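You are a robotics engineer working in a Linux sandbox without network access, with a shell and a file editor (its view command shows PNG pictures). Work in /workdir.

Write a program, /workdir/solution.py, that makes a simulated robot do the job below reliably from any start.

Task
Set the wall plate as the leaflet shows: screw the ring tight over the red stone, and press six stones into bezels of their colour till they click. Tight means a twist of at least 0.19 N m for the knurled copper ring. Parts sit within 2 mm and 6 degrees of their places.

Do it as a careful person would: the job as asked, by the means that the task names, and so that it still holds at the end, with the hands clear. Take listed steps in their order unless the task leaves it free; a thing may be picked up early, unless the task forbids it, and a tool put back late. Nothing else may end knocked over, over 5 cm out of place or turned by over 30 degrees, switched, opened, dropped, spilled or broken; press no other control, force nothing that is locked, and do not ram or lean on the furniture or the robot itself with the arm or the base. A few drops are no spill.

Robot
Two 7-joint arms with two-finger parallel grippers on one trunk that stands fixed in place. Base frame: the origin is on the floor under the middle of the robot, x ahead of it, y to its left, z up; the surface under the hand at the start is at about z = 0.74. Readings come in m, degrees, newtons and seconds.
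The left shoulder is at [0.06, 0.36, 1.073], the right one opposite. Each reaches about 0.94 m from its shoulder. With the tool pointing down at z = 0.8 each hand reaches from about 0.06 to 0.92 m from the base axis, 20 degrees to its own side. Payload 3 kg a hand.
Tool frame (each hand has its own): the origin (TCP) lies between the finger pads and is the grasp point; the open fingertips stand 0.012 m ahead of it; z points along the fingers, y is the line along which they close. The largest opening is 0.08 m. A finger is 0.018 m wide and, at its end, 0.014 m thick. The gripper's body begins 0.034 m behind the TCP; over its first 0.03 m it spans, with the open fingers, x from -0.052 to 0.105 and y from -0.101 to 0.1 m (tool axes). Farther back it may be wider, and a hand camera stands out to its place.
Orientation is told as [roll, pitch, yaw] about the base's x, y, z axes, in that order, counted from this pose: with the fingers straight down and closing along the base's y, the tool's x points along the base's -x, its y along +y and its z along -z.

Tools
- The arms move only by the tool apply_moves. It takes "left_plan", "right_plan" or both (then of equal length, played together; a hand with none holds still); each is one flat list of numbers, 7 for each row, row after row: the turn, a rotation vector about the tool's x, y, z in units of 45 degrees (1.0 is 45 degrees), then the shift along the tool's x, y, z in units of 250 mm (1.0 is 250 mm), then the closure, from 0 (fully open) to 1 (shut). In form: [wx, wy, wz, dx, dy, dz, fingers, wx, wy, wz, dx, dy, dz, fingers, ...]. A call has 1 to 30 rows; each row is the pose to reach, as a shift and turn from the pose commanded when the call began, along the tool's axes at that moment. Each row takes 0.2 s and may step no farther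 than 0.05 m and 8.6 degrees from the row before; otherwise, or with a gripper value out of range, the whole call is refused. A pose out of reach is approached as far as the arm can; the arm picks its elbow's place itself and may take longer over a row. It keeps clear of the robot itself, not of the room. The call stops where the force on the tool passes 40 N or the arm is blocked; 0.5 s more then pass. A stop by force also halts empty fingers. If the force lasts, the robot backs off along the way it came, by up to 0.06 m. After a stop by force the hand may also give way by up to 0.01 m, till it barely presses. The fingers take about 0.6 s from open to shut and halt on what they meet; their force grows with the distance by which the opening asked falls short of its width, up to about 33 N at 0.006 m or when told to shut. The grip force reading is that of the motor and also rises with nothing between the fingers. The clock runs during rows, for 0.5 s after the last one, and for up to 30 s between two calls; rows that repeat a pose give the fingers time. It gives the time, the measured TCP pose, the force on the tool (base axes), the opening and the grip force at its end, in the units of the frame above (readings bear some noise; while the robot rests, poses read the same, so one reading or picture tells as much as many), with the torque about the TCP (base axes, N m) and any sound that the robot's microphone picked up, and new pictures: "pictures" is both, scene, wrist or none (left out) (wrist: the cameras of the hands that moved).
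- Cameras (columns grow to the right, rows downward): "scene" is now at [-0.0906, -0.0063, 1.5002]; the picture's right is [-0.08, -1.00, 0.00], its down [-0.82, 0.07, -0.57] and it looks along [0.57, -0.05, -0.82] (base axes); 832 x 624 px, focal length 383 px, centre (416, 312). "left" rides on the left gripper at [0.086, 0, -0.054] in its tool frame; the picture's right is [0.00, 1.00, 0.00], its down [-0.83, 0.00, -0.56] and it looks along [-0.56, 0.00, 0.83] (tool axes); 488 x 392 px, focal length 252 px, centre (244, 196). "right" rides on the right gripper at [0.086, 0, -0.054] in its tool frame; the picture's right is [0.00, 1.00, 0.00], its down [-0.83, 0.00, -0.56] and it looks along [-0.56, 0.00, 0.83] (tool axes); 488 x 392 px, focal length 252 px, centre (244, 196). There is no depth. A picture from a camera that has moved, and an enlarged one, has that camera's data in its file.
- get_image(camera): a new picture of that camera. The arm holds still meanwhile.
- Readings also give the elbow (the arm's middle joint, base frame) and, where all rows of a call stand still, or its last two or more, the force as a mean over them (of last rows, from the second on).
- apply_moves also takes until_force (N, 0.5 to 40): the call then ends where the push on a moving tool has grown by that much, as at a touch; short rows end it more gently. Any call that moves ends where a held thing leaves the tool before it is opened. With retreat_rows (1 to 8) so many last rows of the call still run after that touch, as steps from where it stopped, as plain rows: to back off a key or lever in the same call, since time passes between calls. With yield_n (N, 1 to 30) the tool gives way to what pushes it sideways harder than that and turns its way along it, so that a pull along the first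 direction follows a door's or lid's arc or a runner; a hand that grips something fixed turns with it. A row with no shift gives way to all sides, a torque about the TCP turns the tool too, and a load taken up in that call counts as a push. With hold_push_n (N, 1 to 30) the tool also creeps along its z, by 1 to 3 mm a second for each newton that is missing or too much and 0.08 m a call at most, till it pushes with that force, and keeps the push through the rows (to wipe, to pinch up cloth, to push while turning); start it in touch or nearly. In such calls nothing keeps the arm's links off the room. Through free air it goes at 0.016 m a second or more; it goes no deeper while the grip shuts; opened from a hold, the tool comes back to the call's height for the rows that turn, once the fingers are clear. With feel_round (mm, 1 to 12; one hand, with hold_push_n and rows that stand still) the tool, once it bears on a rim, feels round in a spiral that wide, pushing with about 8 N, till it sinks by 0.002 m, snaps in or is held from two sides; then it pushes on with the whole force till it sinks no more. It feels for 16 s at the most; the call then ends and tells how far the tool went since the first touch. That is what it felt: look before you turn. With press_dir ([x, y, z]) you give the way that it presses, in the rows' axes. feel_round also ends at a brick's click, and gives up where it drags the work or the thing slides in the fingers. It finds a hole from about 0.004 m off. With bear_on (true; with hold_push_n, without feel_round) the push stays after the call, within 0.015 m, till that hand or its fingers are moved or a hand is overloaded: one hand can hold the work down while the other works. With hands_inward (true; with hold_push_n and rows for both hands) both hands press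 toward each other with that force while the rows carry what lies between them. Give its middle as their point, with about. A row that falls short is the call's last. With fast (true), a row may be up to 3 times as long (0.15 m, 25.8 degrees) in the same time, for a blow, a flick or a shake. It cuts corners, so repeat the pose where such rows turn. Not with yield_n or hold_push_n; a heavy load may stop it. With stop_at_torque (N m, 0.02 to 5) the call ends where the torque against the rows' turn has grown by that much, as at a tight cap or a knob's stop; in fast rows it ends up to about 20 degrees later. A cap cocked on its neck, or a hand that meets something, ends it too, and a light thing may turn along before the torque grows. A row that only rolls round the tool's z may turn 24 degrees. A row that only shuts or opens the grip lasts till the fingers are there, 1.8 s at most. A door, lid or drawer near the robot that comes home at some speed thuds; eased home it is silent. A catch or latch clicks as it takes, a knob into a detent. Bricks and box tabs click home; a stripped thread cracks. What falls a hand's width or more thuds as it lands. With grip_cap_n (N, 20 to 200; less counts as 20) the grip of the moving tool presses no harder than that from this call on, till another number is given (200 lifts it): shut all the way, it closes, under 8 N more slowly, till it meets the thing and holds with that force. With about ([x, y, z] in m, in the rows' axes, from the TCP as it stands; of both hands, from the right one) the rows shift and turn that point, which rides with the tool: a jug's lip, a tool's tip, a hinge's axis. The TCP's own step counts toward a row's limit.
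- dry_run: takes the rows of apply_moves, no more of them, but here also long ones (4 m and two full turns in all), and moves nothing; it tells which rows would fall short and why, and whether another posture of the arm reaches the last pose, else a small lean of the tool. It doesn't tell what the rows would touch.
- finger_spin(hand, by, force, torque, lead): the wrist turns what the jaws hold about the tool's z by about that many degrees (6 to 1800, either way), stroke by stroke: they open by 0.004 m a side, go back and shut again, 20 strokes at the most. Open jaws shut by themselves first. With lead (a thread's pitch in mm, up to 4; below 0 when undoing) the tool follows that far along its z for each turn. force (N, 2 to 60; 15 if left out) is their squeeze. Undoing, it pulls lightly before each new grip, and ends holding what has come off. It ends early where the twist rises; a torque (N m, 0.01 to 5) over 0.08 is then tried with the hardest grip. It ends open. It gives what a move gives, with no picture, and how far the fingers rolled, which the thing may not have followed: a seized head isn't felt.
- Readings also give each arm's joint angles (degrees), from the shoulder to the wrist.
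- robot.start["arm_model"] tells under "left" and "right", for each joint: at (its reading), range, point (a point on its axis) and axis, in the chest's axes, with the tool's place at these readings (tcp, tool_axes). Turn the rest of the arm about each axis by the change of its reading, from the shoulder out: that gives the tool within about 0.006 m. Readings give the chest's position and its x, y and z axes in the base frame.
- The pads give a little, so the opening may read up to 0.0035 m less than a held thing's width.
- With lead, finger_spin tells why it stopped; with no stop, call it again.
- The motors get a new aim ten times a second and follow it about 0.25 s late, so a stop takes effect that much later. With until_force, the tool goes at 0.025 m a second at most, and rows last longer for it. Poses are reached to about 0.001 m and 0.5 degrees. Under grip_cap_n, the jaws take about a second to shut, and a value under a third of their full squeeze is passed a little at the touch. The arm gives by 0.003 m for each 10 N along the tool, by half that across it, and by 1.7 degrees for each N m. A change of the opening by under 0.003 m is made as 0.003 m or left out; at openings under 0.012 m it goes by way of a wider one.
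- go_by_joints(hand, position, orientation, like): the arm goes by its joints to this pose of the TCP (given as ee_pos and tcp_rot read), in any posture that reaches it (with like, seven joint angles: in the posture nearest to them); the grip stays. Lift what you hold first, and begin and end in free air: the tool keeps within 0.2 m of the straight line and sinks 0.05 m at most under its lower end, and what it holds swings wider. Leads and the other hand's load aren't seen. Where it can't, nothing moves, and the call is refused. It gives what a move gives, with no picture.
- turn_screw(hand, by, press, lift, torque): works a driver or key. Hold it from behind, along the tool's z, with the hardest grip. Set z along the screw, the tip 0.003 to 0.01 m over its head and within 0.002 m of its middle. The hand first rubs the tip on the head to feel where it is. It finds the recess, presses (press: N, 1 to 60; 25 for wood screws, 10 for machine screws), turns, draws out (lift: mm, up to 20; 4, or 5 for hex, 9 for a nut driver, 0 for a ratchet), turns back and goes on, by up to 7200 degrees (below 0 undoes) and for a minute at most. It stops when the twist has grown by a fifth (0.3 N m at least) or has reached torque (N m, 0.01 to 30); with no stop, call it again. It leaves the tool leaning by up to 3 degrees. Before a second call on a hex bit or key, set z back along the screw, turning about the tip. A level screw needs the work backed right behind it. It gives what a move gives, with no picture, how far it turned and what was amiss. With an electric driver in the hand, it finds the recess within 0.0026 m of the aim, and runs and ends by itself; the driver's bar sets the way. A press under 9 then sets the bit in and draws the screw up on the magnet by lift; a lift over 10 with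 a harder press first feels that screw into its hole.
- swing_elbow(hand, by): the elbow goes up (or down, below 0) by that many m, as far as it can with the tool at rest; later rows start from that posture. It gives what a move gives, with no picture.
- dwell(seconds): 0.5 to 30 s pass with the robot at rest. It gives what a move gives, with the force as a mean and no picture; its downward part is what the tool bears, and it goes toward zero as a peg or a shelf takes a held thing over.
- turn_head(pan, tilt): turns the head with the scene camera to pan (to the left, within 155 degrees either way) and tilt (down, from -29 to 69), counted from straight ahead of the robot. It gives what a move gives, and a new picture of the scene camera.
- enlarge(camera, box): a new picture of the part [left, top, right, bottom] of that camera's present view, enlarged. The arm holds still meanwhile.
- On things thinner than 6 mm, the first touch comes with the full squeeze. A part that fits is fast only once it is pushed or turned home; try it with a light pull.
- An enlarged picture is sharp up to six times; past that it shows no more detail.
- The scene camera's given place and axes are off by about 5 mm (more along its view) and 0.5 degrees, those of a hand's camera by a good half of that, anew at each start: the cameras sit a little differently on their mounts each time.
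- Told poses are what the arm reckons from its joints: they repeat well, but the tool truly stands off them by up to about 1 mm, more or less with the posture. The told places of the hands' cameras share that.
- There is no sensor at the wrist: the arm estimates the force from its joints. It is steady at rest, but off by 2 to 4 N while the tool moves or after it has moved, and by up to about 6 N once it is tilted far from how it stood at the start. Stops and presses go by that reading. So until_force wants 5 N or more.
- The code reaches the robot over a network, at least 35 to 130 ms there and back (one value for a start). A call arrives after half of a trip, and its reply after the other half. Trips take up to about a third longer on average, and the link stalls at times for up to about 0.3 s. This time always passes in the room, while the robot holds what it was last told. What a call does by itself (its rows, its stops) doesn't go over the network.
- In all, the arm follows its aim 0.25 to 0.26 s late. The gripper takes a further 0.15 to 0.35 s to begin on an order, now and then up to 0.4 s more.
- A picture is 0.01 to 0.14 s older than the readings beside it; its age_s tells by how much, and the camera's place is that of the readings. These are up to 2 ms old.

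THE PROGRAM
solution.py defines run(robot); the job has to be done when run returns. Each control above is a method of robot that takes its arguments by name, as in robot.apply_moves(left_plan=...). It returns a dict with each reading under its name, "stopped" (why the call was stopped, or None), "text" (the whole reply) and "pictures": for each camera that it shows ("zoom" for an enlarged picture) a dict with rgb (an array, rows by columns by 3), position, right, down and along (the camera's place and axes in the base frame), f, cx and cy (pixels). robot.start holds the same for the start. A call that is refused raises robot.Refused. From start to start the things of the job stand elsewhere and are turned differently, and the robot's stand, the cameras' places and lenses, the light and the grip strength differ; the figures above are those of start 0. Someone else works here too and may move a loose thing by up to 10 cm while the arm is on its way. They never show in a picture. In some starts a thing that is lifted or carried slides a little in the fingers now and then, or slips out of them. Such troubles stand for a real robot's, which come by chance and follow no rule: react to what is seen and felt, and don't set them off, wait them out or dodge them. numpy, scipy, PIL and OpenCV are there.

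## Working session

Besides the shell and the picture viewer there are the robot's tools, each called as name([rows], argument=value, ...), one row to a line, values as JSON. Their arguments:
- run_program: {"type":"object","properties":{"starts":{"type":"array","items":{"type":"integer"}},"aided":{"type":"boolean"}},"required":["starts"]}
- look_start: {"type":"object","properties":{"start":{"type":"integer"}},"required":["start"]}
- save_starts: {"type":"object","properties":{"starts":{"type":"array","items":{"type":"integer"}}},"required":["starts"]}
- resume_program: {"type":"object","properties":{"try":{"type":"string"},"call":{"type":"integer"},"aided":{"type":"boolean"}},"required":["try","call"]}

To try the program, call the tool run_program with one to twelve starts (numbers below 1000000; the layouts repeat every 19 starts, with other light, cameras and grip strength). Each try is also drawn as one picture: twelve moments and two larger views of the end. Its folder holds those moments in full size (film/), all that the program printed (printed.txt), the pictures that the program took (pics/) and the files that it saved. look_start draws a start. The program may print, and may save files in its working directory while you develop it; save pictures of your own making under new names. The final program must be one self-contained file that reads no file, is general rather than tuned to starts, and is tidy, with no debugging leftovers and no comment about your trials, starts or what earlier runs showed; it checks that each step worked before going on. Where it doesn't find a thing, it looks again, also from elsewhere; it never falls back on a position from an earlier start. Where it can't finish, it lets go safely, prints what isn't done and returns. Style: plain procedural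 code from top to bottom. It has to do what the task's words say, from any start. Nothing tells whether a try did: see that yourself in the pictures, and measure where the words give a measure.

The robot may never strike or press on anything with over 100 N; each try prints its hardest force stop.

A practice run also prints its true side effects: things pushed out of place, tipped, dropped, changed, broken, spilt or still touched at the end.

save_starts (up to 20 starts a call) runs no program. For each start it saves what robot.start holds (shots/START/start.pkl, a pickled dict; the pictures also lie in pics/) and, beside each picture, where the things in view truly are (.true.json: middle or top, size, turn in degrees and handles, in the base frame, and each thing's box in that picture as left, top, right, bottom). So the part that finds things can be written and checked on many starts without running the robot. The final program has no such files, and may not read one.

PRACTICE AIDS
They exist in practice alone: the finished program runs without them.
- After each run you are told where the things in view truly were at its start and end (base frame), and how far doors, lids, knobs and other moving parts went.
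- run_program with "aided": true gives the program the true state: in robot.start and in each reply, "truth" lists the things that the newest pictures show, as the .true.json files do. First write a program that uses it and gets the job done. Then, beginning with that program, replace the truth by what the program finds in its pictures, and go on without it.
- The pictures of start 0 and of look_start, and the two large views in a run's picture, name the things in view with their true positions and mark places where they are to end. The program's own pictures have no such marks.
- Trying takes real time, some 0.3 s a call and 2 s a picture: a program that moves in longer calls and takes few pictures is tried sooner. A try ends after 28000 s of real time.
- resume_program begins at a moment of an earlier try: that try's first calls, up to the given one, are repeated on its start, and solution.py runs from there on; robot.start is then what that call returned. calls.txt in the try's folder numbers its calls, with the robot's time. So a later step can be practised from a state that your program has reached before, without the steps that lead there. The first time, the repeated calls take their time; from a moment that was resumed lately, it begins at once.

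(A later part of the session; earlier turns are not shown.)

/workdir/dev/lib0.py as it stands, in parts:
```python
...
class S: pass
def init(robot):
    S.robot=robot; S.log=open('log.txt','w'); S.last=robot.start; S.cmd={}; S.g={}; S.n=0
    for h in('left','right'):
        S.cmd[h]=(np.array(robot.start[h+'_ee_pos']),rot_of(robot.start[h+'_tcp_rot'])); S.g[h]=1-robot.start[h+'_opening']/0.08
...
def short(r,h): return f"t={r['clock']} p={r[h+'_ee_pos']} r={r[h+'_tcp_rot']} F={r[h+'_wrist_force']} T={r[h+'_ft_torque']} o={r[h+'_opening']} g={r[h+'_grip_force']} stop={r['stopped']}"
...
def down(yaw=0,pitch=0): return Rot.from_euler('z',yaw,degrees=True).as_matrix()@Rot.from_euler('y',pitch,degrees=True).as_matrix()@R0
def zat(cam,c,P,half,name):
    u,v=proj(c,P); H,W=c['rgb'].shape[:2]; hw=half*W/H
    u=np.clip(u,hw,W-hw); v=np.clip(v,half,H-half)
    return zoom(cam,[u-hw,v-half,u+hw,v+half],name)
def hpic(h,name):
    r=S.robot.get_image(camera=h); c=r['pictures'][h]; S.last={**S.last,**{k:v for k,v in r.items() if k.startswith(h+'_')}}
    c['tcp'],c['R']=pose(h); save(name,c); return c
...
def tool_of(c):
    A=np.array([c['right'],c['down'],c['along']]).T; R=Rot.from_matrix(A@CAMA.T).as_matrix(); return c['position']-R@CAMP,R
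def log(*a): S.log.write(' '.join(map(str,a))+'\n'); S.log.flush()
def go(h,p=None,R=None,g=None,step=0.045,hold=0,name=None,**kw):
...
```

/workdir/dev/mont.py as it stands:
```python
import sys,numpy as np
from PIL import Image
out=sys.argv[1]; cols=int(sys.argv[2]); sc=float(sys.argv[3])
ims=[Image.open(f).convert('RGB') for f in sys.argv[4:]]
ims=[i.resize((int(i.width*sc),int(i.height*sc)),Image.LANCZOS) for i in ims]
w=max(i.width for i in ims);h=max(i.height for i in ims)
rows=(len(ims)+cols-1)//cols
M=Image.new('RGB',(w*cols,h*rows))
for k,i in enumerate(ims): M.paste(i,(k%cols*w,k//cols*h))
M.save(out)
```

```bash
cd /workdir/runs/006_start0; cut -c1-420 log.txt | grep -v '^left_\|^chest'; python3 ../../dev/mont.py ../../v/a.png 3 1 a1.png a3.png a5.png a6.png a8.png b2.png b5.png b6.png d0.png
```

```text
go None [0.35 0.5  1.05] t=2.4 p=[0.3503, 0.4996, 1.0497] r=[-0.3, -0.1, 0.0] F=[2.7, -1.9, -1.1] T=[0.1, 0.19, 0.02] o=0.08 g=0.1  
go a0 [0.3727 0.0689 0.85  ] t=4.9 p=[0.3725, 0.0694, 0.8496] r=[-0.2, 0.0, -0.1] F=[0.1, -3.7, -0.3] T=[0.42, -0.08, 0.02] o=0.048 g=0.0 cam-cmd [-0.05 -0.07 -0.47] [-0.21  0.05 -0.18] 
go a1 [0.3727 0.0689 0.79  ] t=6.0 p=[0.3723, 0.0688, 0.7901] r=[0.0, 0.1, 0.0] F=[0.3, -1.3, 0.0] T=[0.15, -0.01, -0.06] o=0.048 g=0.1 cam-cmd [-0.01 -0.53  0.03] [-0.01  0.11 -0.02] 
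go a2 [0.3727 0.0689 0.763 ] t=7.2 p=[0.3725, 0.0692, 0.7634] r=[0.0, 0.0, 0.0] F=[-1.9, -2.5, 0.9] T=[0.29, -0.26, 0.05] o=0.048 g=0.0 cam-cmd [ 0.01 -0.45  0.16] [-0.01  0.09 -0.03] 
go a3 [0.3727 0.0689 0.763 ] t=9.2 p=[0.3722, 0.0692, 0.7632] r=[0.0, 0.0, 0.0] F=[-1.6, -2.8, 1.2] T=[0.32, -0.24, 0.06] o=0.0218 g=33.1 cam-cmd [-0.28 -0.55 -0.02] [-0.01  0.08 -0.03] 
go a4 [0.3727 0.0689 0.8   ] t=10.0 p=[0.3725, 0.0687, 0.7997] r=[0.0, 0.1, 0.0] F=[0.0, -1.5, 0.0] T=[0.17, -0.2, -0.01] o=0.0218 g=33.0 cam-cmd [ 0.07 -0.61 -0.3 ] [-0.07  0.13 -0.1 ] 
go a5 [ 0.5319 -0.1027  0.84  ] t=11.9 p=[0.5318, -0.1024, 0.8399] r=[0.1, 0.0, 0.1] F=[-1.7, -0.8, 0.4] T=[0.09, -0.2, 0.06] o=0.0218 g=32.8 cam-cmd [0.12 0.11 0.17] [ 0.03  0.08 -0.01] 
go a6 [ 0.5119 -0.1027  0.783 ] t=12.9 p=[0.5117, -0.1018, 0.7832] r=[0.0, -0.1, 0.0] F=[0.2, -0.5, 0.3] T=[0.13, 0.02, 0.02] o=0.0218 g=33.1 cam-cmd [-0.07  0.41  0.25] [ 0.03 -0.04 -0.01] 
go a7 [ 0.5119 -0.1027  0.765 ] t=15.5 p=[0.5117, -0.1022, 0.77] r=[0.0, 0.0, 0.0] F=[-1.7, -1.4, 2.8] T=[0.24, -0.15, -0.04] o=0.0218 g=32.7 cam-cmd [ 0.03 -0.23  4.79] [ 0.02  0.07 -0.03] stopped in row 9 (right hand): the force on the tool changed by as much as was asked; the commanded pose now lies on the row's line, as far along as the tool got
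go a8 [ 0.5119 -0.1029  0.7698] t=17.0 p=[0.5117, -0.1022, 0.77] r=[0.0, 0.0, 0.0] F=[-1.8, -1.4, 2.7] T=[0.24, -0.15, -0.04] o=0.0398 g=0.0 cam-cmd [ 0.   -0.01 -0.09] [-0.01 -0.   -0.  ] 
go a9 [ 0.5119 -0.1027  0.81  ] t=18.0 p=[0.5112, -0.1022, 0.8102] r=[0.1, 0.0, 0.0] F=[-1.1, -2.6, 0.6] T=[0.33, -0.17, -0.07] o=0.0398 g=0.0 cam-cmd [-0.3  0.2  0.2] [ 0.   -0.07  0.02] 
go b0 [ 0.3788 -0.007   0.81  ] t=19.5 p=[0.3778, -0.0069, 0.8105] r=[0.0, -0.2, 0.0] F=[-2.2, -2.1, 0.9] T=[0.36, -0.39, 0.02] o=0.0598 g=0.1 cam-cmd [-0.89 -0.44  0.28] [-0.08 -0.19 -0.09] 
go b1 [ 0.3788 -0.007   0.758 ] t=21.4 p=[0.3785, -0.0063, 0.7578] r=[0.0, 0.0, 0.1] F=[0.3, -1.2, 0.1] T=[0.18, -0.04, 0.09] o=0.0598 g=0.0 cam-cmd [-0.16 -0.   -0.1 ] [-0.01 -0.01  0.02] 
go b2 [ 0.3788 -0.007   0.758 ] t=23.1 p=[0.3785, -0.0064, 0.7579] r=[0.0, 0.0, 0.1] F=[0.3, -1.2, 0.2] T=[0.15, -0.05, 0.09] o=0.0412 g=33.3 cam-cmd [-0.14 -0.2   0.04] [-0.   -0.03  0.02] 
go b3 [ 0.3788 -0.007   0.81  ] t=24.1 p=[0.3784, -0.0069, 0.8096] r=[0.0, 0.0, 0.1] F=[-1.0, -0.8, -1.1] T=[0.05, -0.14, -0.09] o=0.041 g=32.2 cam-cmd [-0.28 -0.53 -0.53] [-0.03  0.01  0.02] 
go b4 [ 0.5119 -0.1027  0.81  ] t=25.6 p=[0.5118, -0.1021, 0.8106] r=[0.1, 0.1, 0.0] F=[-2.1, -1.0, -0.5] T=[0.14, -0.26, -0.18] o=0.0406 g=30.7 cam-cmd [ 0.12 -0.08  0.47] [ 0.06  0.01 -0.01] 
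go b5 [ 0.5119 -0.1027  0.787 ] t=26.5 p=[0.5113, -0.1024, 0.7878] r=[0.1, -0.1, 0.0] F=[-1.2, -2.8, -0.3] T=[0.36, -0.18, -0.04] o=0.0406 g=31.3 cam-cmd [-0.37  0.01  1.05] [ 0.01 -0.11  0.02] 
go b6 [ 0.5119 -0.1027  0.76  ] t=29.4 p=[0.5113, -0.1024, 0.7689] r=[0.0, 0.0, 0.1] F=[-1.0, -2.3, 0.2] T=[0.29, -0.1, 0.04] o=0.0406 g=31.0 cam-cmd [-0.56 -0.22  8.9 ] [-0.04 -0.01  0.03] stopped in row 11 (right hand): the force on the tool changed by as much as was asked; the commanded pose now lies on the row's line, as far along as the tool got
go None [ 0.5113 -0.1029  0.7689] t=30.4 p=[0.5114, -0.1024, 0.7688] r=[0.0, 0.0, -14.9] F=[-2.3, -2.3, 3.9] T=[0.15, 0.0, 0.19] o=0.0406 g=30.4  
go None [ 0.5114 -0.1024  0.7688] t=31.4 p=[0.5114, -0.1025, 0.7688] r=[0.0, 0.0, -30.0] F=[-4.6, -3.5, 8.4] T=[0.32, -0.1, 0.13] o=0.0406 g=30.7  
go c3 [ 0.5114 -0.1025  0.7688] t=32.3 p=[0.5113, -0.1025, 0.7687] r=[-0.1, 0.0, -45.0] F=[-2.9, -5.2, 5.6] T=[0.25, -0.02, 0.0] o=0.0406 g=30.7 cam-cmd [-0.2  -0.61  0.1 ] [-0.1   0.1  -0.06] 
go None [ 0.5112 -0.1031  0.7689] t=33.4 p=[0.5113, -0.1025, 0.7687] r=[0.1, -0.1, -60.0] F=[-1.9, -6.2, 7.4] T=[0.15, 0.15, 0.06] o=0.0406 g=30.7  
go None [ 0.5113 -0.1025  0.7687] t=34.4 p=[0.5113, -0.1025, 0.7686] r=[0.1, 0.2, -75.2] F=[-2.7, -4.9, 5.1] T=[0.18, -0.09, 0.1] o=0.0406 g=30.7  
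go c6 [ 0.5113 -0.1025  0.7686] t=35.3 p=[0.5112, -0.1025, 0.7686] r=[0.1, 0.2, -89.7] F=[-1.6, -4.0, 3.5] T=[0.33, -0.07, 0.06] o=0.0406 g=30.4 cam-cmd [-0.29 -0.23 -0.07] [ 0.18 -0.09  0.21] 
clock: 87.9
right_ee_pos: [0.5117, -0.104, 0.7662]
right_tcp_rot: [-0.6, 0.2, -90.5]
right_wrist_force: [-1.7, -0.8, 0.4]
right_mean force: [-1.89, -0.55, 0.38]
right_ft_torque: [0.14, -0.14, 0.01]
right_opening: 0.0617
right_grip_force: 0.0
right_joint angles: [47.7, 30.7, -15.4, 130.3, 22.8, 21.8, 103.5]
right_elbow: [0.2311, -0.2052, 1.304]
head pan, tilt: [-4.8, 55.4]
fingers rolled: 720.0
strokes: 5
```

View /workdir/v/a.png

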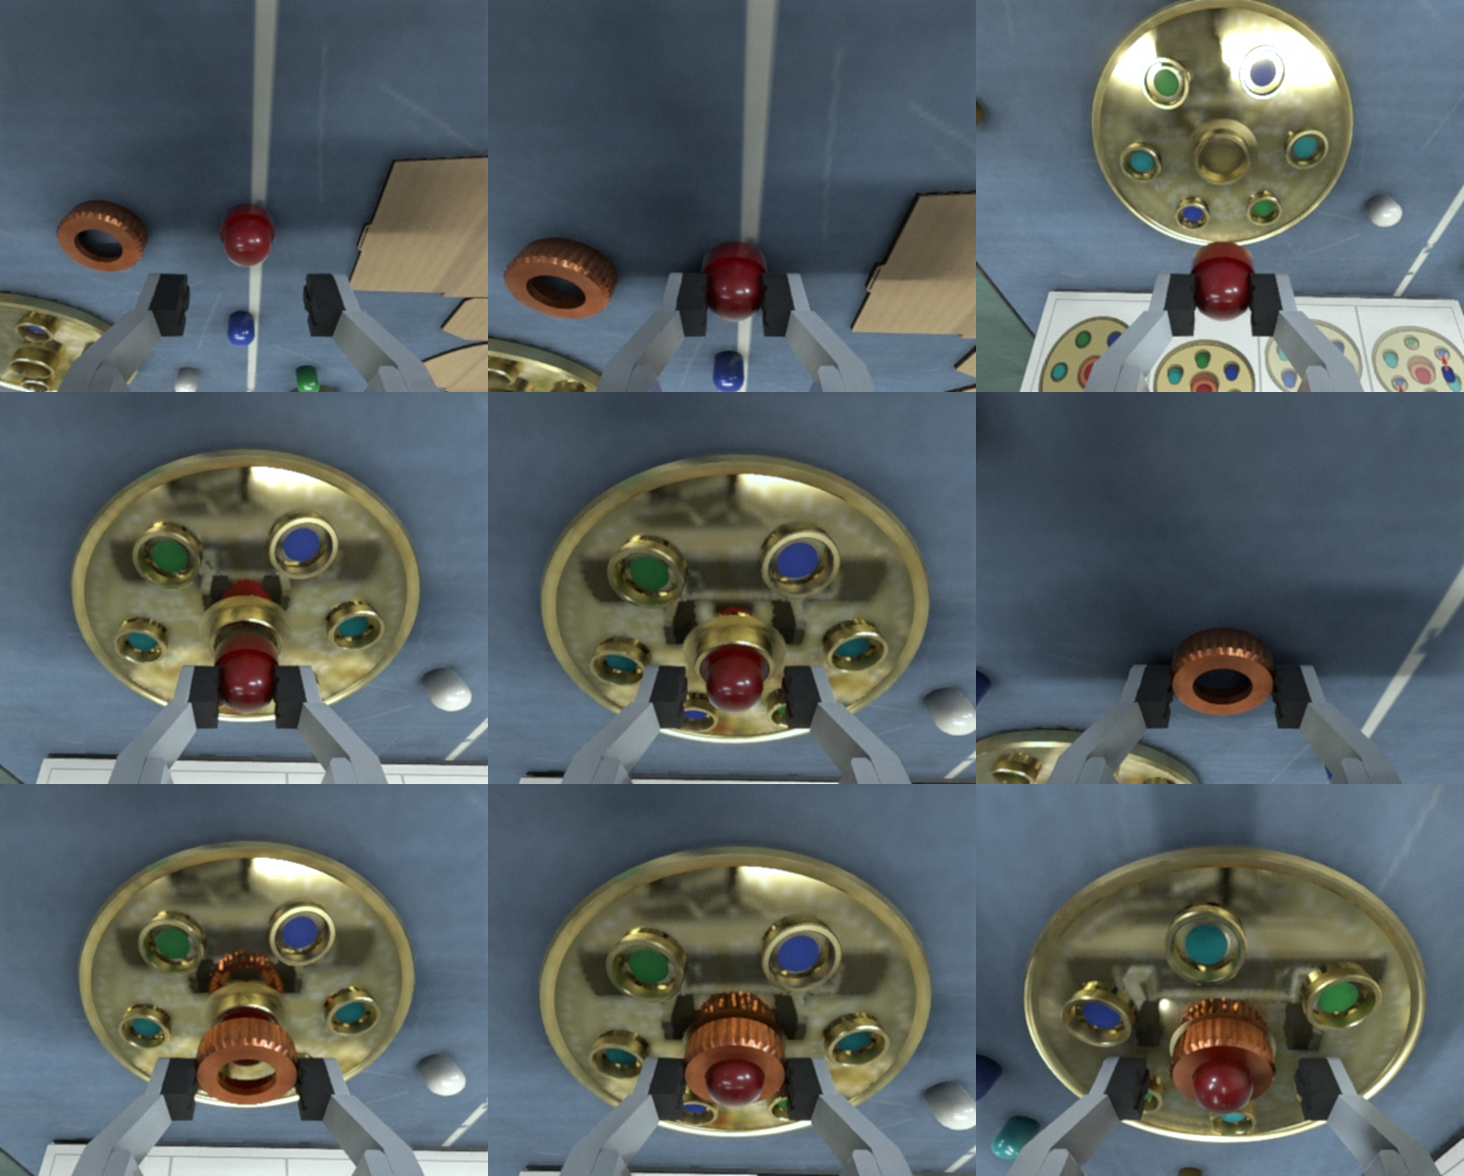

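```bash
cd /workdir; cat dev/lib0.py - > solution.py <<'EOF'
def tr(r): return ' '.join(f"{t['name'][-5:]} {t['centre']} {t['yaw']}" for t in r.get('truth',[]) if 'ring' in t['name'] or 'engraved' in t['name'])
def run(robot):
    init(robot); h='right'
    S.cmd[h]=tool_of(hpic(h,'s'))
    P=[0.5117,-0.1031]
    yaw=90
    for s in range(3):
        go(h,P+[0.7655],R=down(0),g=0.35); go(h,R=down(60),name='x')
        go(h,g=1,hold=1)
        for k in range(1,7):
            r=go(h,R=down(60-24*k),hold_push_n=8,stop_at_torque=0.3,name=f'c{s}{k}')
            log('   ',tr(r))
            if r['stopped']: break
        if r['stopped']: break
        go(h,g=0.35,hold=1)
    r=robot.dwell(seconds=1); log(short(r,h))
EOF
```

```text
(no output)
```

resume_program(try="006_start0", call=25, aided=true)

```text
start 0: the program ran to its end; ended at 131 s after 26 calls; force stops 0; side effects: sp ring is still touched; picture: runs/007_start0/film.png
truly, at the start (base frame, m): engraved wall plate middle [0.511, -0.102, 0.748], turned -84.0 degrees; large red stone middle [0.372, 0.069, 0.752], turned 44.0 degrees; teal stone middle [0.287, -0.076, 0.749], turned -89.0 degrees; blue stone middle [0.389, -0.123, 0.749], turned 11.0 degrees; green stone middle [0.55, 0.125, 0.749], turned -24.0 degrees; teal stone middle [0.385, -0.18, 0.749], turned 104.0 degrees; blue stone middle [0.464, 0.066, 0.749], turned 170.0 degrees; green stone middle [0.436, -0.286, 0.749], turned 160.0 degrees; knurled copper ring middle [0.378, -0.007, 0.746], turned -168.0 degrees; brown mailer right lid wing middle [0.542, 0.251, 0.741], turned to 0.0 degrees (shut 90.0, open 0.0); round brass pill case middle [0.61, 0.14, 0.749], turned -90.0 degrees; brown mailer right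 back ear middle [0.46, 0.243, 0.741], turned to 0.0 degrees (shut 90.0, open 0.0); yellow stone middle [0.485, -0.255, 0.749], turned -90.0 degrees; brown mailer lid middle [0.542, 0.345, 0.741], turned to -0.0 degrees (shut 90.0, open 0.0); brown mailer tuck flap middle [0.619, 0.345, 0.741], turned to -0.0 degrees (shut 90.0, open 0.0); wall plate leaflet middle [0.758, -0.071, 0.873], turned -92.0 degrees
truly, at the end (base frame, m): engraved wall plate middle [0.512, -0.099, 0.748], turned 169.0 degrees; large red stone middle [0.512, -0.099, 0.759], turned -62.0 degrees; teal stone middle [0.287, -0.076, 0.749], turned -89.0 degrees; blue stone middle [0.389, -0.123, 0.749], turned 11.0 degrees; green stone middle [0.55, 0.125, 0.749], turned -24.0 degrees; teal stone middle [0.385, -0.18, 0.749], turned 104.0 degrees; blue stone middle [0.464, 0.066, 0.749], turned 170.0 degrees; green stone middle [0.436, -0.286, 0.749], turned 160.0 degrees; knurled copper ring middle [0.512, -0.099, 0.753], turned 58.0 degrees; white stone middle [0.555, 0.015, 0.749], turned -90.0 degrees; yellow stone middle [0.485, -0.255, 0.749], turned -90.0 degrees; wall plate leaflet middle [0.758, -0.071, 0.873], turned -92.0 degrees; round brass pill case middle [0.61, 0.14, 0.749], turned -90.0 degrees; brown mailer right inner wall middle [0.38, 0.164, 0.741], turned to -0.0 degrees (shut 90.0, open 0.0); brown mailer left wall top middle [0.38, 0.493, 0.741], turned to -0.0 degrees (shut 90.0, open 0.0); brown mailer left inner wall middle [0.38, 0.526, 0.741], turned to -0.0 degrees (shut 90.0, open 0.0)
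truly, parts that move: brown mailer right lid wing turns from 90 (shut) to 0 (open) degrees: 0 at the start, 0 to 0 on the way, 0 at the end; brown mailer right back ear turns from 90 (shut) to 0 (open) degrees: 0 at the start, 0 to 0 on the way, 0 at the end; brown mailer lid turns from 90 (shut) to 0 (open) degrees: -0 at the start, -0 to -0 on the way, -0 at the end; brown mailer tuck flap turns from 90 (shut) to 0 (open) degrees: -0 at the start, -0 to -0 on the way, -0 at the end; brown mailer left wall top turns from 90 (shut) to 0 (open) degrees: -0 at the start, -0 to -0 on the way, -0 at the end; brown mailer left inner wall turns from 90 (shut) to 0 (open) degrees: -0 at the start, -0 to -0 on the way, -0 at the end; brown mailer left outer wall turns from 90 (shut) to 0 (open) degrees: -0 at the start, -0 to -0 on the way, -0 at the end; brown mailer left front ear turns from 90 (shut) to 0 (open) degrees: -0 at the start, -0 to -0 on the way, -0 at the end
```

```bash
cd /workdir/runs/007_start0; sed -E 's/\[[^]]*\] t=/t=/; s/cam-cmd.*\] ?//' log.txt | cut -c1-260 | paste -sd' ' | sed 's/go /\n/g'
```

```text
None t=91.1 p=[0.5114, -0.1029, 0.7654] r=[0.1, -0.3, 0.2] F=[-2.0, -0.6, 2.4] T=[0.01, -0.23, -0.06] o=0.0517 g=0.1   
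x t=93.2 p=[0.5116, -0.1024, 0.7653] r=[-0.3, 0.0, 60.1] F=[0.4, -1.5, -0.2] T=[0.21, -0.07, -0.06] o=0.0517 g=0.1  
None t=95.2 p=[0.5118, -0.1028, 0.7653] r=[-0.3, -0.1, 60.0] F=[0.2, -1.2, -0.4] T=[0.14, -0.02, -0.02] o=0.0409 g=32.7   
c01 t=96.3 p=[0.5119, -0.1029, 0.765] r=[-0.3, -0.2, 36.2] F=[-4.1, -2.8, 6.2] T=[0.11, -0.14, -0.02] o=0.0409 g=32.6      plate [0.511, -0.103, 0.748] -84.0  ring [0.511, -0.103, 0.754] 67.0 
c02 t=97.8 p=[0.5121, -0.1031, 0.7649] r=[0.0, 0.1, 12.1] F=[-0.9, -4.8, 7.2] T=[0.13, -0.05, -0.02] o=0.0409 g=32.6      plate [0.511, -0.103, 0.748] -84.0  ring [0.511, -0.103, 0.754] 42.0 
c03 t=99.3 p=[0.512, -0.1033, 0.7648] r=[0.1, -0.3, -11.9] F=[-2.4, -4.8, 10.5] T=[-0.17, -0.08, 0.0] o=0.0408 g=32.4      plate [0.511, -0.103, 0.748] -84.0  ring [0.511, -0.103, 0.754] 18.0 
c04 t=100.9 p=[0.5121, -0.1036, 0.7649] r=[0.2, 0.2, -36.1] F=[-0.3, -7.0, 5.4] T=[0.32, -0.08, -0.11] o=0.0408 g=32.9      plate [0.511, -0.103, 0.748] -84.0  ring [0.511, -0.103, 0.754] -6.0 
c05 t=102.6 p=[0.5119, -0.1037, 0.7648] r=[0.2, 0.2, -60.1] F=[-6.1, -6.2, 7.6] T=[0.26, -0.39, -0.08] o=0.0408 g=32.2      plate [0.511, -0.103, 0.748] -84.0  ring [0.511, -0.103, 0.754] -30.0 
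c06 t=103.9 p=[0.5117, -0.1037, 0.7648] r=[0.1, -0.3, -83.6] F=[-4.1, -4.4, 9.0] T=[0.01, -0.16, -0.13] o=0.0408 g=32.6      plate [0.511, -0.103, 0.748] -84.0  ring [0.511, -0.103, 0.754] -54.0 
None t=105.6 p=[0.5117, -0.1037, 0.7647] r=[0.1, -0.3, -83.6] F=[-0.7, 0.0, 0.5] T=[0.04, -0.11, -0.18] o=0.0518 g=0.1   
None t=108.3 p=[0.5118, -0.1016, 0.7626] r=[0.0, 0.1, -0.4] F=[0.5, -2.8, -0.4] T=[0.36, -0.17, -0.03] o=0.0511 g=0.0   
x t=110.5 p=[0.5113, -0.1021, 0.7631] r=[0.0, -0.1, 59.6] F=[-1.7, -0.8, 2.2] T=[0.14, 0.07, -0.49] o=0.051 g=0.2  
None t=112.4 p=[0.5114, -0.1021, 0.7631] r=[0.1, -0.1, 60.0] F=[-1.4, -0.4, 1.0] T=[0.11, -0.4, -0.2] o=0.0409 g=32.1   
c11 t=113.6 p=[0.5119, -0.1027, 0.763] r=[0.0, -0.1, 36.0] F=[0.5, -6.1, 7.0] T=[0.26, 0.02, 0.01] o=0.0409 g=32.7      plate [0.51, -0.104, 0.748] 49.0  ring [0.51, -0.104, 0.754] 56.0 
c12 t=114.8 p=[0.5124, -0.1035, 0.7629] r=[0.0, 0.0, 12.1] F=[-1.1, -5.7, 6.5] T=[0.25, 0.04, 0.0] o=0.0409 g=32.9      plate [0.51, -0.104, 0.748] 49.0  ring [0.51, -0.104, 0.754] 32.0 
c13 t=116.3 p=[0.5126, -0.1043, 0.7626] r=[0.0, 0.2, -12.2] F=[-0.9, -7.5, 8.9] T=[0.22, 0.01, -0.09] o=0.0409 g=32.6      plate [0.51, -0.104, 0.748] 49.0  ring [0.51, -0.104, 0.754] 7.0 
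c14 t=117.5 p=[0.5124, -0.1034, 0.7626] r=[0.0, 0.1, -35.6] F=[-1.7, -5.3, 6.1] T=[0.11, -0.05, -0.03] o=0.041 g=32.7      plate [0.511, -0.102, 0.748] 48.0  ring [0.511, -0.102, 0.754] -16.0 
c15 t=119.0 p=[0.512, -0.1038, 0.7626] r=[0.1, -0.3, -60.1] F=[-3.8, -7.7, 11.0] T=[0.07, -0.19, 0.07] o=0.041 g=32.3      plate [0.511, -0.102, 0.748] 48.0  ring [0.511, -0.102, 0.753] -40.0 
c16 t=120.2 p=[0.5118, -0.1022, 0.7626] r=[0.0, 0.0, -83.6] F=[-4.8, -5.3, 7.5] T=[0.23, -0.3, 0.05] o=0.0407 g=32.0      plate [0.511, -0.101, 0.748] 47.0  ring [0.511, -0.101, 0.753] -60.0 
None t=122.5 p=[0.511, -0.1021, 0.7625] r=[0.0, 0.0, -83.7] F=[-6.2, -2.2, 0.6] T=[0.34, -0.35, -0.02] o=0.0508 g=0.1   
None t=125.2 p=[0.5115, -0.1023, 0.7625] r=[0.1, 0.0, -0.2] F=[-1.5, -1.1, -0.5] T=[0.19, -0.2, -0.34] o=0.0508 g=0.1   
x t=127.4 p=[0.5112, -0.1024, 0.7626] r=[0.1, 0.0, 59.7] F=[0.1, -1.9, 2.3] T=[0.26, 0.04, -0.09] o=0.0508 g=0.0  
None t=128.8 p=[0.5108, -0.102, 0.7625] r=[0.1, 0.1, 59.8] F=[-2.3, -1.6, 1.0] T=[0.34, -0.06, -0.02] o=0.0406 g=33.4   
c21 t=129.7 p=[0.5105, -0.102, 0.7625] r=[0.0, 0.0, 58.8] F=[-2.0, -3.5, 2.2] T=[0.28, 0.07, 0.08] o=0.0406 g=32.9 stopped in row 2 (right hand): the torque grew by the amount asked; the commanded pose is now the measured one     plate [0.512, -0.099, 0.748] 169.0  ring [0.512, -0.099, 0.753] 59.0 t=131.3 p=[0.5104, -0.1018, 0.7628] r=[0.0, 0.0, 58.7] F=[0.0, -0.1, 1.0] T=[-0.01, -0.27, -0.08] o=0.0406 g=33.1 stop=None
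```

```bash
cd /workdir; head -12 runs/007_start0/calls.txt | tr '\n' ';'; wc -l runs/007_start0/calls.txt; cat dev/lib0.py - > solution.py <<'EOF'
def tr(r): return ' '.join(f"{t['name'][-5:]} {t['centre']} {t['yaw']}" for t in r.get('truth',[]) if 'ring' in t['name'] or 'engraved' in t['name'])
def regrip(h,P,yaw):
    go(h,g=0.3,hold=1,name='o')
    go(h,S.cmd[h][0]+[0,0,0.008],name='up'); S.cmd[h]=tool_of(S.last['pictures'][h])
    go(h,P+[0.773],R=down(yaw/2)); go(h,R=down(yaw)); go(h,P+[0.766],hold=1,name='dn')
    go(h,g=1,hold=1)
def run(robot):
    init(robot); h='right'
    S.cmd[h]=tool_of(hpic(h,'s'))
    P=[0.5117,-0.1031]
    regrip(h,P,90)
    go(h,R=down(0),hold_push_n=6,stop_at_torque=0.3,name='c')
    go(h,R=down(-90),hold_push_n=6,stop_at_torque=0.3,name='c')
    log('   ',tr(S.last))
    regrip(h,P,90)
    r=go(h,R=down(30),hold_push_n=15,name='c')
    for k in range(1,30):
        r=go(h,R=down(30-4*k),hold_push_n=15,hold=2,bear_on=True,name=f'c{k}')
        log('   ',tr(r))
        if 'crack' in r['text']: break
    log(r['text'])
EOF
```

```text
1 2.4 s apply_moves;2 4.9 s apply_moves;3 6.0 s apply_moves;4 7.2 s apply_moves;5 9.2 s apply_moves;6 10.0 s apply_moves;7 11.9 s apply_moves;8 12.9 s apply_moves;9 15.5 s apply_moves;10 17.0 s apply_moves;11 18.0 s apply_moves;12 19.5 s apply_moves;51 runs/007_start0/calls.txt
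```

resume_program(try="006_start0", call=25, aided=true)

```text
start 0: the program ran to its end; ended at 154 s after 45 calls; force stops 0; side effects: sp ring is still touched; picture: runs/008_start0/film.png
truly, at the start (base frame, m): engraved wall plate middle [0.511, -0.102, 0.748], turned -84.0 degrees; large red stone middle [0.372, 0.069, 0.752], turned 44.0 degrees; teal stone middle [0.287, -0.076, 0.749], turned -89.0 degrees; blue stone middle [0.389, -0.123, 0.749], turned 11.0 degrees; green stone middle [0.55, 0.125, 0.749], turned -24.0 degrees; teal stone middle [0.385, -0.18, 0.749], turned 104.0 degrees; blue stone middle [0.464, 0.066, 0.749], turned 170.0 degrees; green stone middle [0.436, -0.286, 0.749], turned 160.0 degrees; knurled copper ring middle [0.378, -0.007, 0.746], turned -168.0 degrees; brown mailer right lid wing middle [0.542, 0.251, 0.741], turned to 0.0 degrees (shut 90.0, open 0.0); round brass pill case middle [0.61, 0.14, 0.749], turned -90.0 degrees; brown mailer right back ear middle [0.46, 0.243, 0.741], turned to 0.0 degrees (shut 90.0, open 0.0); yellow stone middle [0.485, -0.255, 0.749], turned -90.0 degrees; brown mailer lid middle [0.542, 0.345, 0.741], turned to -0.0 degrees (shut 90.0, open 0.0); brown mailer tuck flap middle [0.619, 0.345, 0.741], turned to -0.0 degrees (shut 90.0, open 0.0); wall plate leaflet middle [0.758, -0.071, 0.873], turned -92.0 degrees
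truly, at the end (base frame, m): engraved wall plate middle [0.512, -0.1, 0.748], turned -88.0 degrees; large red stone middle [0.511, -0.1, 0.759], turned 41.0 degrees; teal stone middle [0.287, -0.076, 0.749], turned -89.0 degrees; blue stone middle [0.389, -0.123, 0.749], turned 11.0 degrees; green stone middle [0.55, 0.125, 0.749], turned -24.0 degrees; teal stone middle [0.385, -0.18, 0.749], turned 104.0 degrees; blue stone middle [0.464, 0.066, 0.749], turned 170.0 degrees; green stone middle [0.436, -0.286, 0.749], turned 160.0 degrees; knurled copper ring middle [0.512, -0.1, 0.753], turned 148.0 degrees; white stone middle [0.555, 0.015, 0.749], turned -90.0 degrees; yellow stone middle [0.485, -0.255, 0.749], turned -90.0 degrees; wall plate leaflet middle [0.758, -0.071, 0.873], turned -92.0 degrees; round brass pill case middle [0.61, 0.14, 0.749], turned -90.0 degrees; brown mailer right inner wall middle [0.38, 0.164, 0.741], turned to -0.0 degrees (shut 90.0, open 0.0); brown mailer left wall top middle [0.38, 0.493, 0.741], turned to -0.0 degrees (shut 90.0, open 0.0); brown mailer left inner wall middle [0.38, 0.526, 0.741], turned to -0.0 degrees (shut 90.0, open 0.0)
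truly, parts that move: brown mailer right lid wing turns from 90 (shut) to 0 (open) degrees: 0 at the start, 0 to 0 on the way, 0 at the end; brown mailer right back ear turns from 90 (shut) to 0 (open) degrees: 0 at the start, 0 to 0 on the way, 0 at the end; brown mailer lid turns from 90 (shut) to 0 (open) degrees: -0 at the start, -0 to -0 on the way, -0 at the end; brown mailer tuck flap turns from 90 (shut) to 0 (open) degrees: -0 at the start, -0 to -0 on the way, -0 at the end; brown mailer right inner wall turns from 90 (shut) to 0 (open) degrees: -0 at the start, -0 to -0 on the way, -0 at the end; brown mailer left wall top turns from 90 (shut) to 0 (open) degrees: -0 at the start, -0 to -0 on the way, -0 at the end; brown mailer left inner wall turns from 90 (shut) to 0 (open) degrees: -0 at the start, -0 to -0 on the way, -0 at the end
```

```bash
cd /workdir/runs/008_start0; grep -v '^left_\|^chest\|^right_\|^head' log.txt | sed -E 's/\[[^]]*\] t=[0-9.]* //; s/cam-cmd.*\] ?//; s/right_mean force//; s/ o=[0-9.]* g=[0-9.]*//; s/; the commanded.*//' | cut -c1-220 | paste -sd' ' | sed 's/go /\n/g; s/  */ /g; s/plate \[[^]]*\]/pl/; s/ring \[[^]]*\]/ring/'
```

```text
o p=[0.5117, -0.1041, 0.766] r=[-0.6, 0.2, -90.5] F=[-1.7, -0.8, 0.4] T=[0.15, -0.16, -0.01] 
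up p=[0.5116, -0.1041, 0.7738] r=[-0.6, 0.2, -90.5] F=[-0.4, 0.1, 0.9] T=[-0.01, -0.04, -0.14] 
None p=[0.5115, -0.1032, 0.7737] r=[0.0, -0.3, 45.4] F=[-1.1, 0.7, 1.4] T=[0.06, -0.15, -0.04] 
None p=[0.511, -0.1029, 0.7729] r=[-0.3, 0.0, 90.3] F=[0.2, -2.2, 0.8] T=[0.19, -0.02, 0.05] 
dn p=[0.5113, -0.1024, 0.7661] r=[-0.3, -0.1, 90.0] F=[-1.5, -1.5, -1.4] T=[0.19, -0.31, 0.05] 
None p=[0.5114, -0.1024, 0.7662] r=[-0.3, -0.1, 90.0] F=[-1.2, -1.7, -1.2] T=[0.15, -0.25, 0.11] 
c p=[0.5125, -0.1033, 0.7658] r=[-0.1, -0.4, 0.1] F=[-2.1, -2.4, 7.8] T=[0.03, -0.27, 0.03] 
c p=[0.5116, -0.1042, 0.7658] r=[0.0, 0.0, -89.9] F=[-2.8, -4.2, 6.4] T=[0.16, -0.02, 0.05] pl -84.0 ring -89.0 
o p=[0.5116, -0.1043, 0.7658] r=[0.0, 0.0, -89.8] F=[-0.1, -0.5, 0.5] T=[0.15, -0.02, 0.04] 
up p=[0.5115, -0.1036, 0.7712] r=[0.0, 0.0, -89.8] F=[0.9, -1.5, 0.1] T=[0.14, 0.04, -0.19] 
None p=[0.5105, -0.102, 0.7734] r=[0.1, -0.4, 45.2] F=[-0.5, -1.6, 1.7] T=[0.24, -0.23, -0.13] 
None p=[0.5108, -0.1017, 0.7732] r=[0.1, -0.5, 90.0] F=[-0.4, -1.0, 0.8] T=[0.16, -0.22, -0.07] 
dn p=[0.5108, -0.102, 0.7659] r=[0.1, -0.5, 89.8] F=[-1.3, -0.7, 1.4] T=[0.09, -0.23, 0.0] 
None p=[0.5109, -0.102, 0.766] r=[0.1, -0.5, 89.8] F=[-2.2, -1.4, 1.1] T=[0.24, -0.29, -0.02] 
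c p=[0.5121, -0.1026, 0.7657] r=[0.2, -0.4, 30.2] F=[-4.6, -5.9, 16.2] T=[0.08, -0.11, 0.0] 
c1 p=[0.5123, -0.1027, 0.7655] r=[0.2, 0.1, 25.8] F=[-4.2, -4.8, 15.5] T=[0.11, -0.12, -0.08] plate [0.511, -0.103, 0.748] -84.0 ring [0.511, -0.103, 0.753] -154.0 
c2 p=[0.5123, -0.1027, 0.7653] r=[-0.2, 0.0, 22.1] F=[-4.6, -4.9, 13.4] T=[0.24, -0.1, -0.13] plate [0.511, -0.103, 0.748] -84.0 ring [0.511, -0.103, 0.753] -157.0 
c3 p=[0.5123, -0.1028, 0.7653] r=[-0.1, -0.2, 18.2] F=[-4.5, -8.2, 14.3] T=[0.19, -0.11, -0.14] plate [0.511, -0.103, 0.748] -84.0 ring [0.511, -0.103, 0.753] -161.0 
c4 p=[0.5124, -0.1028, 0.7651] r=[0.2, -0.1, 14.0] F=[-2.2, -8.3, 15.0] T=[0.19, -0.08, 0.03] plate [0.511, -0.103, 0.748] -84.0 ring [0.511, -0.103, 0.753] -165.0 
c5 p=[0.5125, -0.1028, 0.765] r=[0.2, -0.1, 10.1] F=[-1.4, -5.9, 13.1] T=[-0.07, 0.0, 0.05] plate [0.511, -0.103, 0.748] -84.0 ring [0.511, -0.103, 0.753] -169.0 
c6 p=[0.5125, -0.1029, 0.7649] r=[-0.1, -0.1, 5.8] F=[-2.9, -7.5, 14.2] T=[0.13, -0.06, -0.07] plate [0.511, -0.103, 0.748] -84.0 ring [0.511, -0.103, 0.753] -174.0 
c7 p=[0.5125, -0.103, 0.7648] r=[0.0, 0.0, 2.2] F=[-1.0, -7.3, 15.7] T=[0.12, 0.14, -0.04] plate [0.511, -0.103, 0.748] -84.0 ring [0.511, -0.103, 0.753] -177.0 
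c8 p=[0.5125, -0.1031, 0.7648] r=[0.0, -0.1, -1.8] F=[0.0, -6.3, 15.8] T=[0.11, 0.2, 0.07] plate [0.511, -0.103, 0.748] -84.0 ring [0.511, -0.103, 0.753] 179.0 
c9 p=[0.5126, -0.1032, 0.7647] r=[0.0, 0.0, -6.0] F=[-1.4, -9.0, 13.8] T=[0.26, 0.07, -0.09] plate [0.511, -0.103, 0.748] -84.0 ring [0.511, -0.103, 0.753] 175.0 
c10 p=[0.5125, -0.1032, 0.7647] r=[0.0, -0.2, -9.8] F=[-1.7, -6.0, 12.7] T=[-0.1, -0.08, 0.12] plate [0.511, -0.103, 0.748] -84.0 ring [0.511, -0.103, 0.753] 171.0 
c11 p=[0.5126, -0.1033, 0.7646] r=[-0.1, 0.1, -13.5] F=[-0.4, -8.5, 12.7] T=[0.42, -0.07, 0.27] plate [0.511, -0.103, 0.748] -84.0 ring [0.511, -0.103, 0.753] 167.0 
c12 p=[0.5126, -0.1036, 0.7645] r=[0.3, 0.1, -17.8] F=[-3.6, -8.1, 12.7] T=[0.26, -0.44, 0.34] plate [0.511, -0.103, 0.748] -84.0 ring [0.511, -0.103, 0.753] 164.0 
c13 p=[0.5125, -0.1037, 0.7644] r=[0.2, -0.1, -21.9] F=[-2.7, -6.4, 13.4] T=[0.03, -0.18, 0.44] plate [0.511, -0.103, 0.748] -84.0 ring [0.511, -0.103, 0.753] 160.0 
c14 p=[0.5126, -0.1033, 0.7643] r=[0.0, -0.1, -25.8] F=[-2.2, -7.6, 12.5] T=[0.3, -0.23, 0.59] plate [0.511, -0.102, 0.748] -85.0 ring [0.511, -0.102, 0.753] 157.0 
c15 p=[0.5129, -0.1034, 0.7638] r=[0.0, 0.1, -30.3] F=[-2.3, -6.5, 13.6] T=[0.22, -0.18, 0.49] plate [0.511, -0.102, 0.748] -85.0 ring [0.511, -0.102, 0.753] 155.0 
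c16 p=[0.5124, -0.1031, 0.7631] r=[0.1, 0.1, -33.9] F=[-2.1, -9.1, 14.5] T=[0.34, -0.11, 0.33] plate [0.511, -0.102, 0.748] -85.0 ring [0.511, -0.102, 0.753] 155.0 
c17 p=[0.5125, -0.1029, 0.7626] r=[0.0, -0.3, -37.7] F=[-2.9, -9.0, 14.9] T=[0.31, 0.05, 0.37] plate [0.511, -0.102, 0.748] -85.0 ring [0.511, -0.102, 0.753] 155.0 
c18 p=[0.5122, -0.1027, 0.7626] r=[0.0, 0.2, -42.3] F=[-2.4, -5.6, 14.3] T=[0.06, -0.21, 0.28] plate [0.511, -0.102, 0.748] -85.0 ring [0.511, -0.102, 0.753] 155.0 
c19 p=[0.5122, -0.1028, 0.7626] r=[0.0, -0.2, -46.3] F=[-3.8, -5.1, 15.2] T=[0.24, -0.15, 0.22] plate [0.511, -0.102, 0.748] -85.0 ring [0.511, -0.102, 0.753] 154.0 
c20 p=[0.5122, -0.1028, 0.7626] r=[0.0, 0.0, -49.9] F=[-4.5, -7.9, 14.8] T=[0.1, -0.02, 0.18] plate [0.511, -0.102, 0.748] -85.0 ring [0.511, -0.102, 0.753] 154.0 
c21 p=[0.5121, -0.1024, 0.7625] r=[0.1, -0.1, -53.3] F=[-3.9, -7.8, 17.9] T=[0.02, 0.14, 0.39] plate [0.511, -0.101, 0.748] -86.0 ring [0.511, -0.101, 0.753] 153.0 
c22 p=[0.5122, -0.1019, 0.7625] r=[0.1, 0.1, -57.7] F=[-2.5, -5.7, 13.3] T=[0.22, -0.32, 0.56] plate [0.511, -0.101, 0.748] -87.0 ring [0.511, -0.101, 0.753] 151.0 
c23 p=[0.5121, -0.1018, 0.7625] r=[0.1, 0.2, -62.2] F=[-1.2, -2.3, 13.7] T=[0.15, -0.02, 0.54] plate [0.511, -0.101, 0.748] -87.0 ring [0.511, -0.101, 0.753] 150.0 
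c24 p=[0.512, -0.1017, 0.7625] r=[0.1, 0.0, -65.9] F=[-2.3, -2.1, 13.3] T=[-0.08, 0.25, 0.38] plate [0.512, -0.101, 0.748] -87.0 ring [0.512, -0.101, 0.753] 150.0 
c25 p=[0.512, -0.1018, 0.7625] r=[0.0, 0.2, -70.1] F=[-5.9, -2.6, 16.6] T=[0.14, -0.11, 0.27] plate [0.512, -0.101, 0.748] -87.0 ring [0.512, -0.101, 0.753] 149.0 
c26 p=[0.5119, -0.1017, 0.7625] r=[0.1, -0.1, -74.1] F=[-2.9, -2.1, 16.6] T=[-0.11, -0.03, 0.21] plate [0.512, -0.101, 0.748] -87.0 ring [0.512, -0.101, 0.753] 149.0 
c27 p=[0.5118, -0.1016, 0.7625] r=[0.1, -0.2, -78.4] F=[-2.6, -3.9, 13.1] T=[0.25, -0.02, 0.08] plate [0.512, -0.101, 0.748] -87.0 ring [0.512, -0.101, 0.753] 149.0 
c28 p=[0.5118, -0.1015, 0.7625] r=[0.0, 0.1, -81.4] F=[-3.6, -4.1, 15.2] T=[0.4, -0.54, 0.17] plate [0.512, -0.101, 0.748] -87.0 ring [0.512, -0.101, 0.753] 149.0 
c29 p=[0.512, -0.1011, 0.7624] r=[0.1, -0.2, -85.4] F=[-1.8, -3.0, 11.7] T=[0.25, -0.55, 0.41] plate [0.512, -0.1, 0.748] -88.0 ring [0.512, -0.1, 0.753] 148.0 clock: 154.0 right joints allow a turn about the tool's z of: [40.0, -360.0]
```

```bash
cd /workdir; cat dev/lib0.py - > solution.py <<'EOF'
def anchor(h):
    go(h,S.cmd[h][0]+[0,0,0.03],name='up'); S.cmd[h]=tool_of(S.last['pictures'][h])
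def run(robot):
    init(robot); h='right'
    S.cmd[h]=tool_of(robot.start['pictures'][h])
    go('left',[0.35,0.5,1.05],down())
    P=np.array([0.5119,-0.1027])
    def bez(k): a=np.radians(-84.47+60*k); return P+0.052*np.array([np.cos(a),np.sin(a)])
    jobs=[([0.3857,-0.1804],0,[0,0]),([0.3897,-0.1234],4,[0.001,0]),([0.4367,-0.2865],5,[0.002,0.001]),([0.2877,-0.0763],3,[0,0.0007])]
    for n,(s,k,off) in enumerate(jobs):
        go(h,s+[0.82],down(),g=0.5)
        go(h,s+[0.79],name=f'{n}a1')
        go(h,s+[0.7585],step=0.01)
        go(h,g=1,hold=2,name=f'{n}a3')
        c=S.last['pictures'][h]; zat(h,c,s+[0.75],45,f'{n}hand')
        go(h,s+[0.80])
        b=list(bez(k)+off)
        go(h,b+[0.80])
        go(h,b+[0.775],hold=1,name=f'{n}a6')
        go(h,b+[0.760],step=0.001,until_force=6,name=f'{n}a7')
        if n in(0,3):
            for f in (8,12,16,20,25,30):
                r=go(h,hold_push_n=f,hold=5,name=f'{n}p{f}')
                if 'click' in r['text']: break
        else:
            go(h,hold_push_n=25,feel_round=4,hold=3,name=f'{n}f')
        go(h,g=0.62,hold=1,name=f'{n}a8')
        anchor(h)
        go(h,b+[0.82],down(),name=f'{n}e')
EOF
```

```text
(no output)
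```

run_program(starts=[0])

```text
start 0: the program ran to its end; ended at 111 s after 63 calls; force stops 0; side effects: none; picture: runs/009_start0/film.png
truly, at the start (base frame, m): engraved wall plate middle [0.511, -0.102, 0.748], turned -84.0 degrees; large red stone middle [0.372, 0.069, 0.752], turned 44.0 degrees; teal stone middle [0.287, -0.076, 0.749], turned -89.0 degrees; blue stone middle [0.389, -0.123, 0.749], turned 11.0 degrees; green stone middle [0.55, 0.125, 0.749], turned -24.0 degrees; teal stone middle [0.385, -0.18, 0.749], turned 104.0 degrees; blue stone middle [0.464, 0.066, 0.749], turned 170.0 degrees; green stone middle [0.436, -0.286, 0.749], turned 160.0 degrees; knurled copper ring middle [0.378, -0.007, 0.746], turned -168.0 degrees; brown mailer right lid wing middle [0.542, 0.251, 0.741], turned to 0.0 degrees (shut 90.0, open 0.0); round brass pill case middle [0.61, 0.14, 0.749], turned -90.0 degrees; brown mailer right back ear middle [0.46, 0.243, 0.741], turned to 0.0 degrees (shut 90.0, open 0.0); yellow stone middle [0.485, -0.255, 0.749], turned -90.0 degrees; brown mailer lid middle [0.542, 0.345, 0.741], turned to -0.0 degrees (shut 90.0, open 0.0); brown mailer tuck flap middle [0.619, 0.345, 0.741], turned to -0.0 degrees (shut 90.0, open 0.0); wall plate leaflet middle [0.758, -0.071, 0.873], turned -92.0 degrees
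truly, at the end (base frame, m): engraved wall plate middle [0.51, -0.101, 0.748], turned -85.0 degrees; large red stone middle [0.372, 0.069, 0.752], turned 44.0 degrees; teal stone middle [0.506, -0.049, 0.756], turned -89.0 degrees; blue stone middle [0.463, -0.08, 0.758], turned 13.0 degrees; green stone middle [0.55, 0.125, 0.749], turned -24.0 degrees; teal stone middle [0.515, -0.153, 0.756], turned 103.0 degrees; blue stone middle [0.464, 0.066, 0.749], turned 170.0 degrees; green stone middle [0.468, -0.131, 0.756], turned 157.0 degrees; knurled copper ring middle [0.378, -0.007, 0.746], turned -168.0 degrees; white stone middle [0.555, 0.015, 0.749], turned -90.0 degrees; yellow stone middle [0.485, -0.255, 0.749], turned -90.0 degrees; round brass pill case middle [0.61, 0.14, 0.749], turned -90.0 degrees; wall plate leaflet middle [0.758, -0.071, 0.873], turned -92.0 degrees; brown mailer right inner wall middle [0.38, 0.164, 0.741], turned to -0.0 degrees (shut 90.0, open 0.0); brown mailer right wall top middle [0.38, 0.197, 0.741], turned to -0.0 degrees (shut 90.0, open 0.0); brown mailer right back ear middle [0.46, 0.243, 0.741], turned to 0.0 degrees (shut 90.0, open 0.0)
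truly, parts that move: brown mailer right lid wing turns from 90 (shut) to 0 (open) degrees: 0 at the start, 0 to 0 on the way, 0 at the end; brown mailer right back ear turns from 90 (shut) to 0 (open) degrees: 0 at the start, 0 to 0 on the way, 0 at the end; brown mailer lid turns from 90 (shut) to 0 (open) degrees: -0 at the start, -0 to -0 on the way, -0 at the end; brown mailer tuck flap turns from 90 (shut) to 0 (open) degrees: -0 at the start, -0 to -0 on the way, -0 at the end; brown mailer left wall top turns from 90 (shut) to 0 (open) degrees: -0 at the start, -0 to -0 on the way, -0 at the end; brown mailer left inner wall turns from 90 (shut) to 0 (open) degrees: -0 at the start, -0 to -0 on the way, -0 at the end; brown mailer left outer wall turns from 90 (shut) to 0 (open) degrees: -0 at the start, -0 to -0 on the way, -0 at the end; brown mailer left front ear turns from 90 (shut) to 0 (open) degrees: -0 at the start, -0 to -0 on the way, -0 at the end
```

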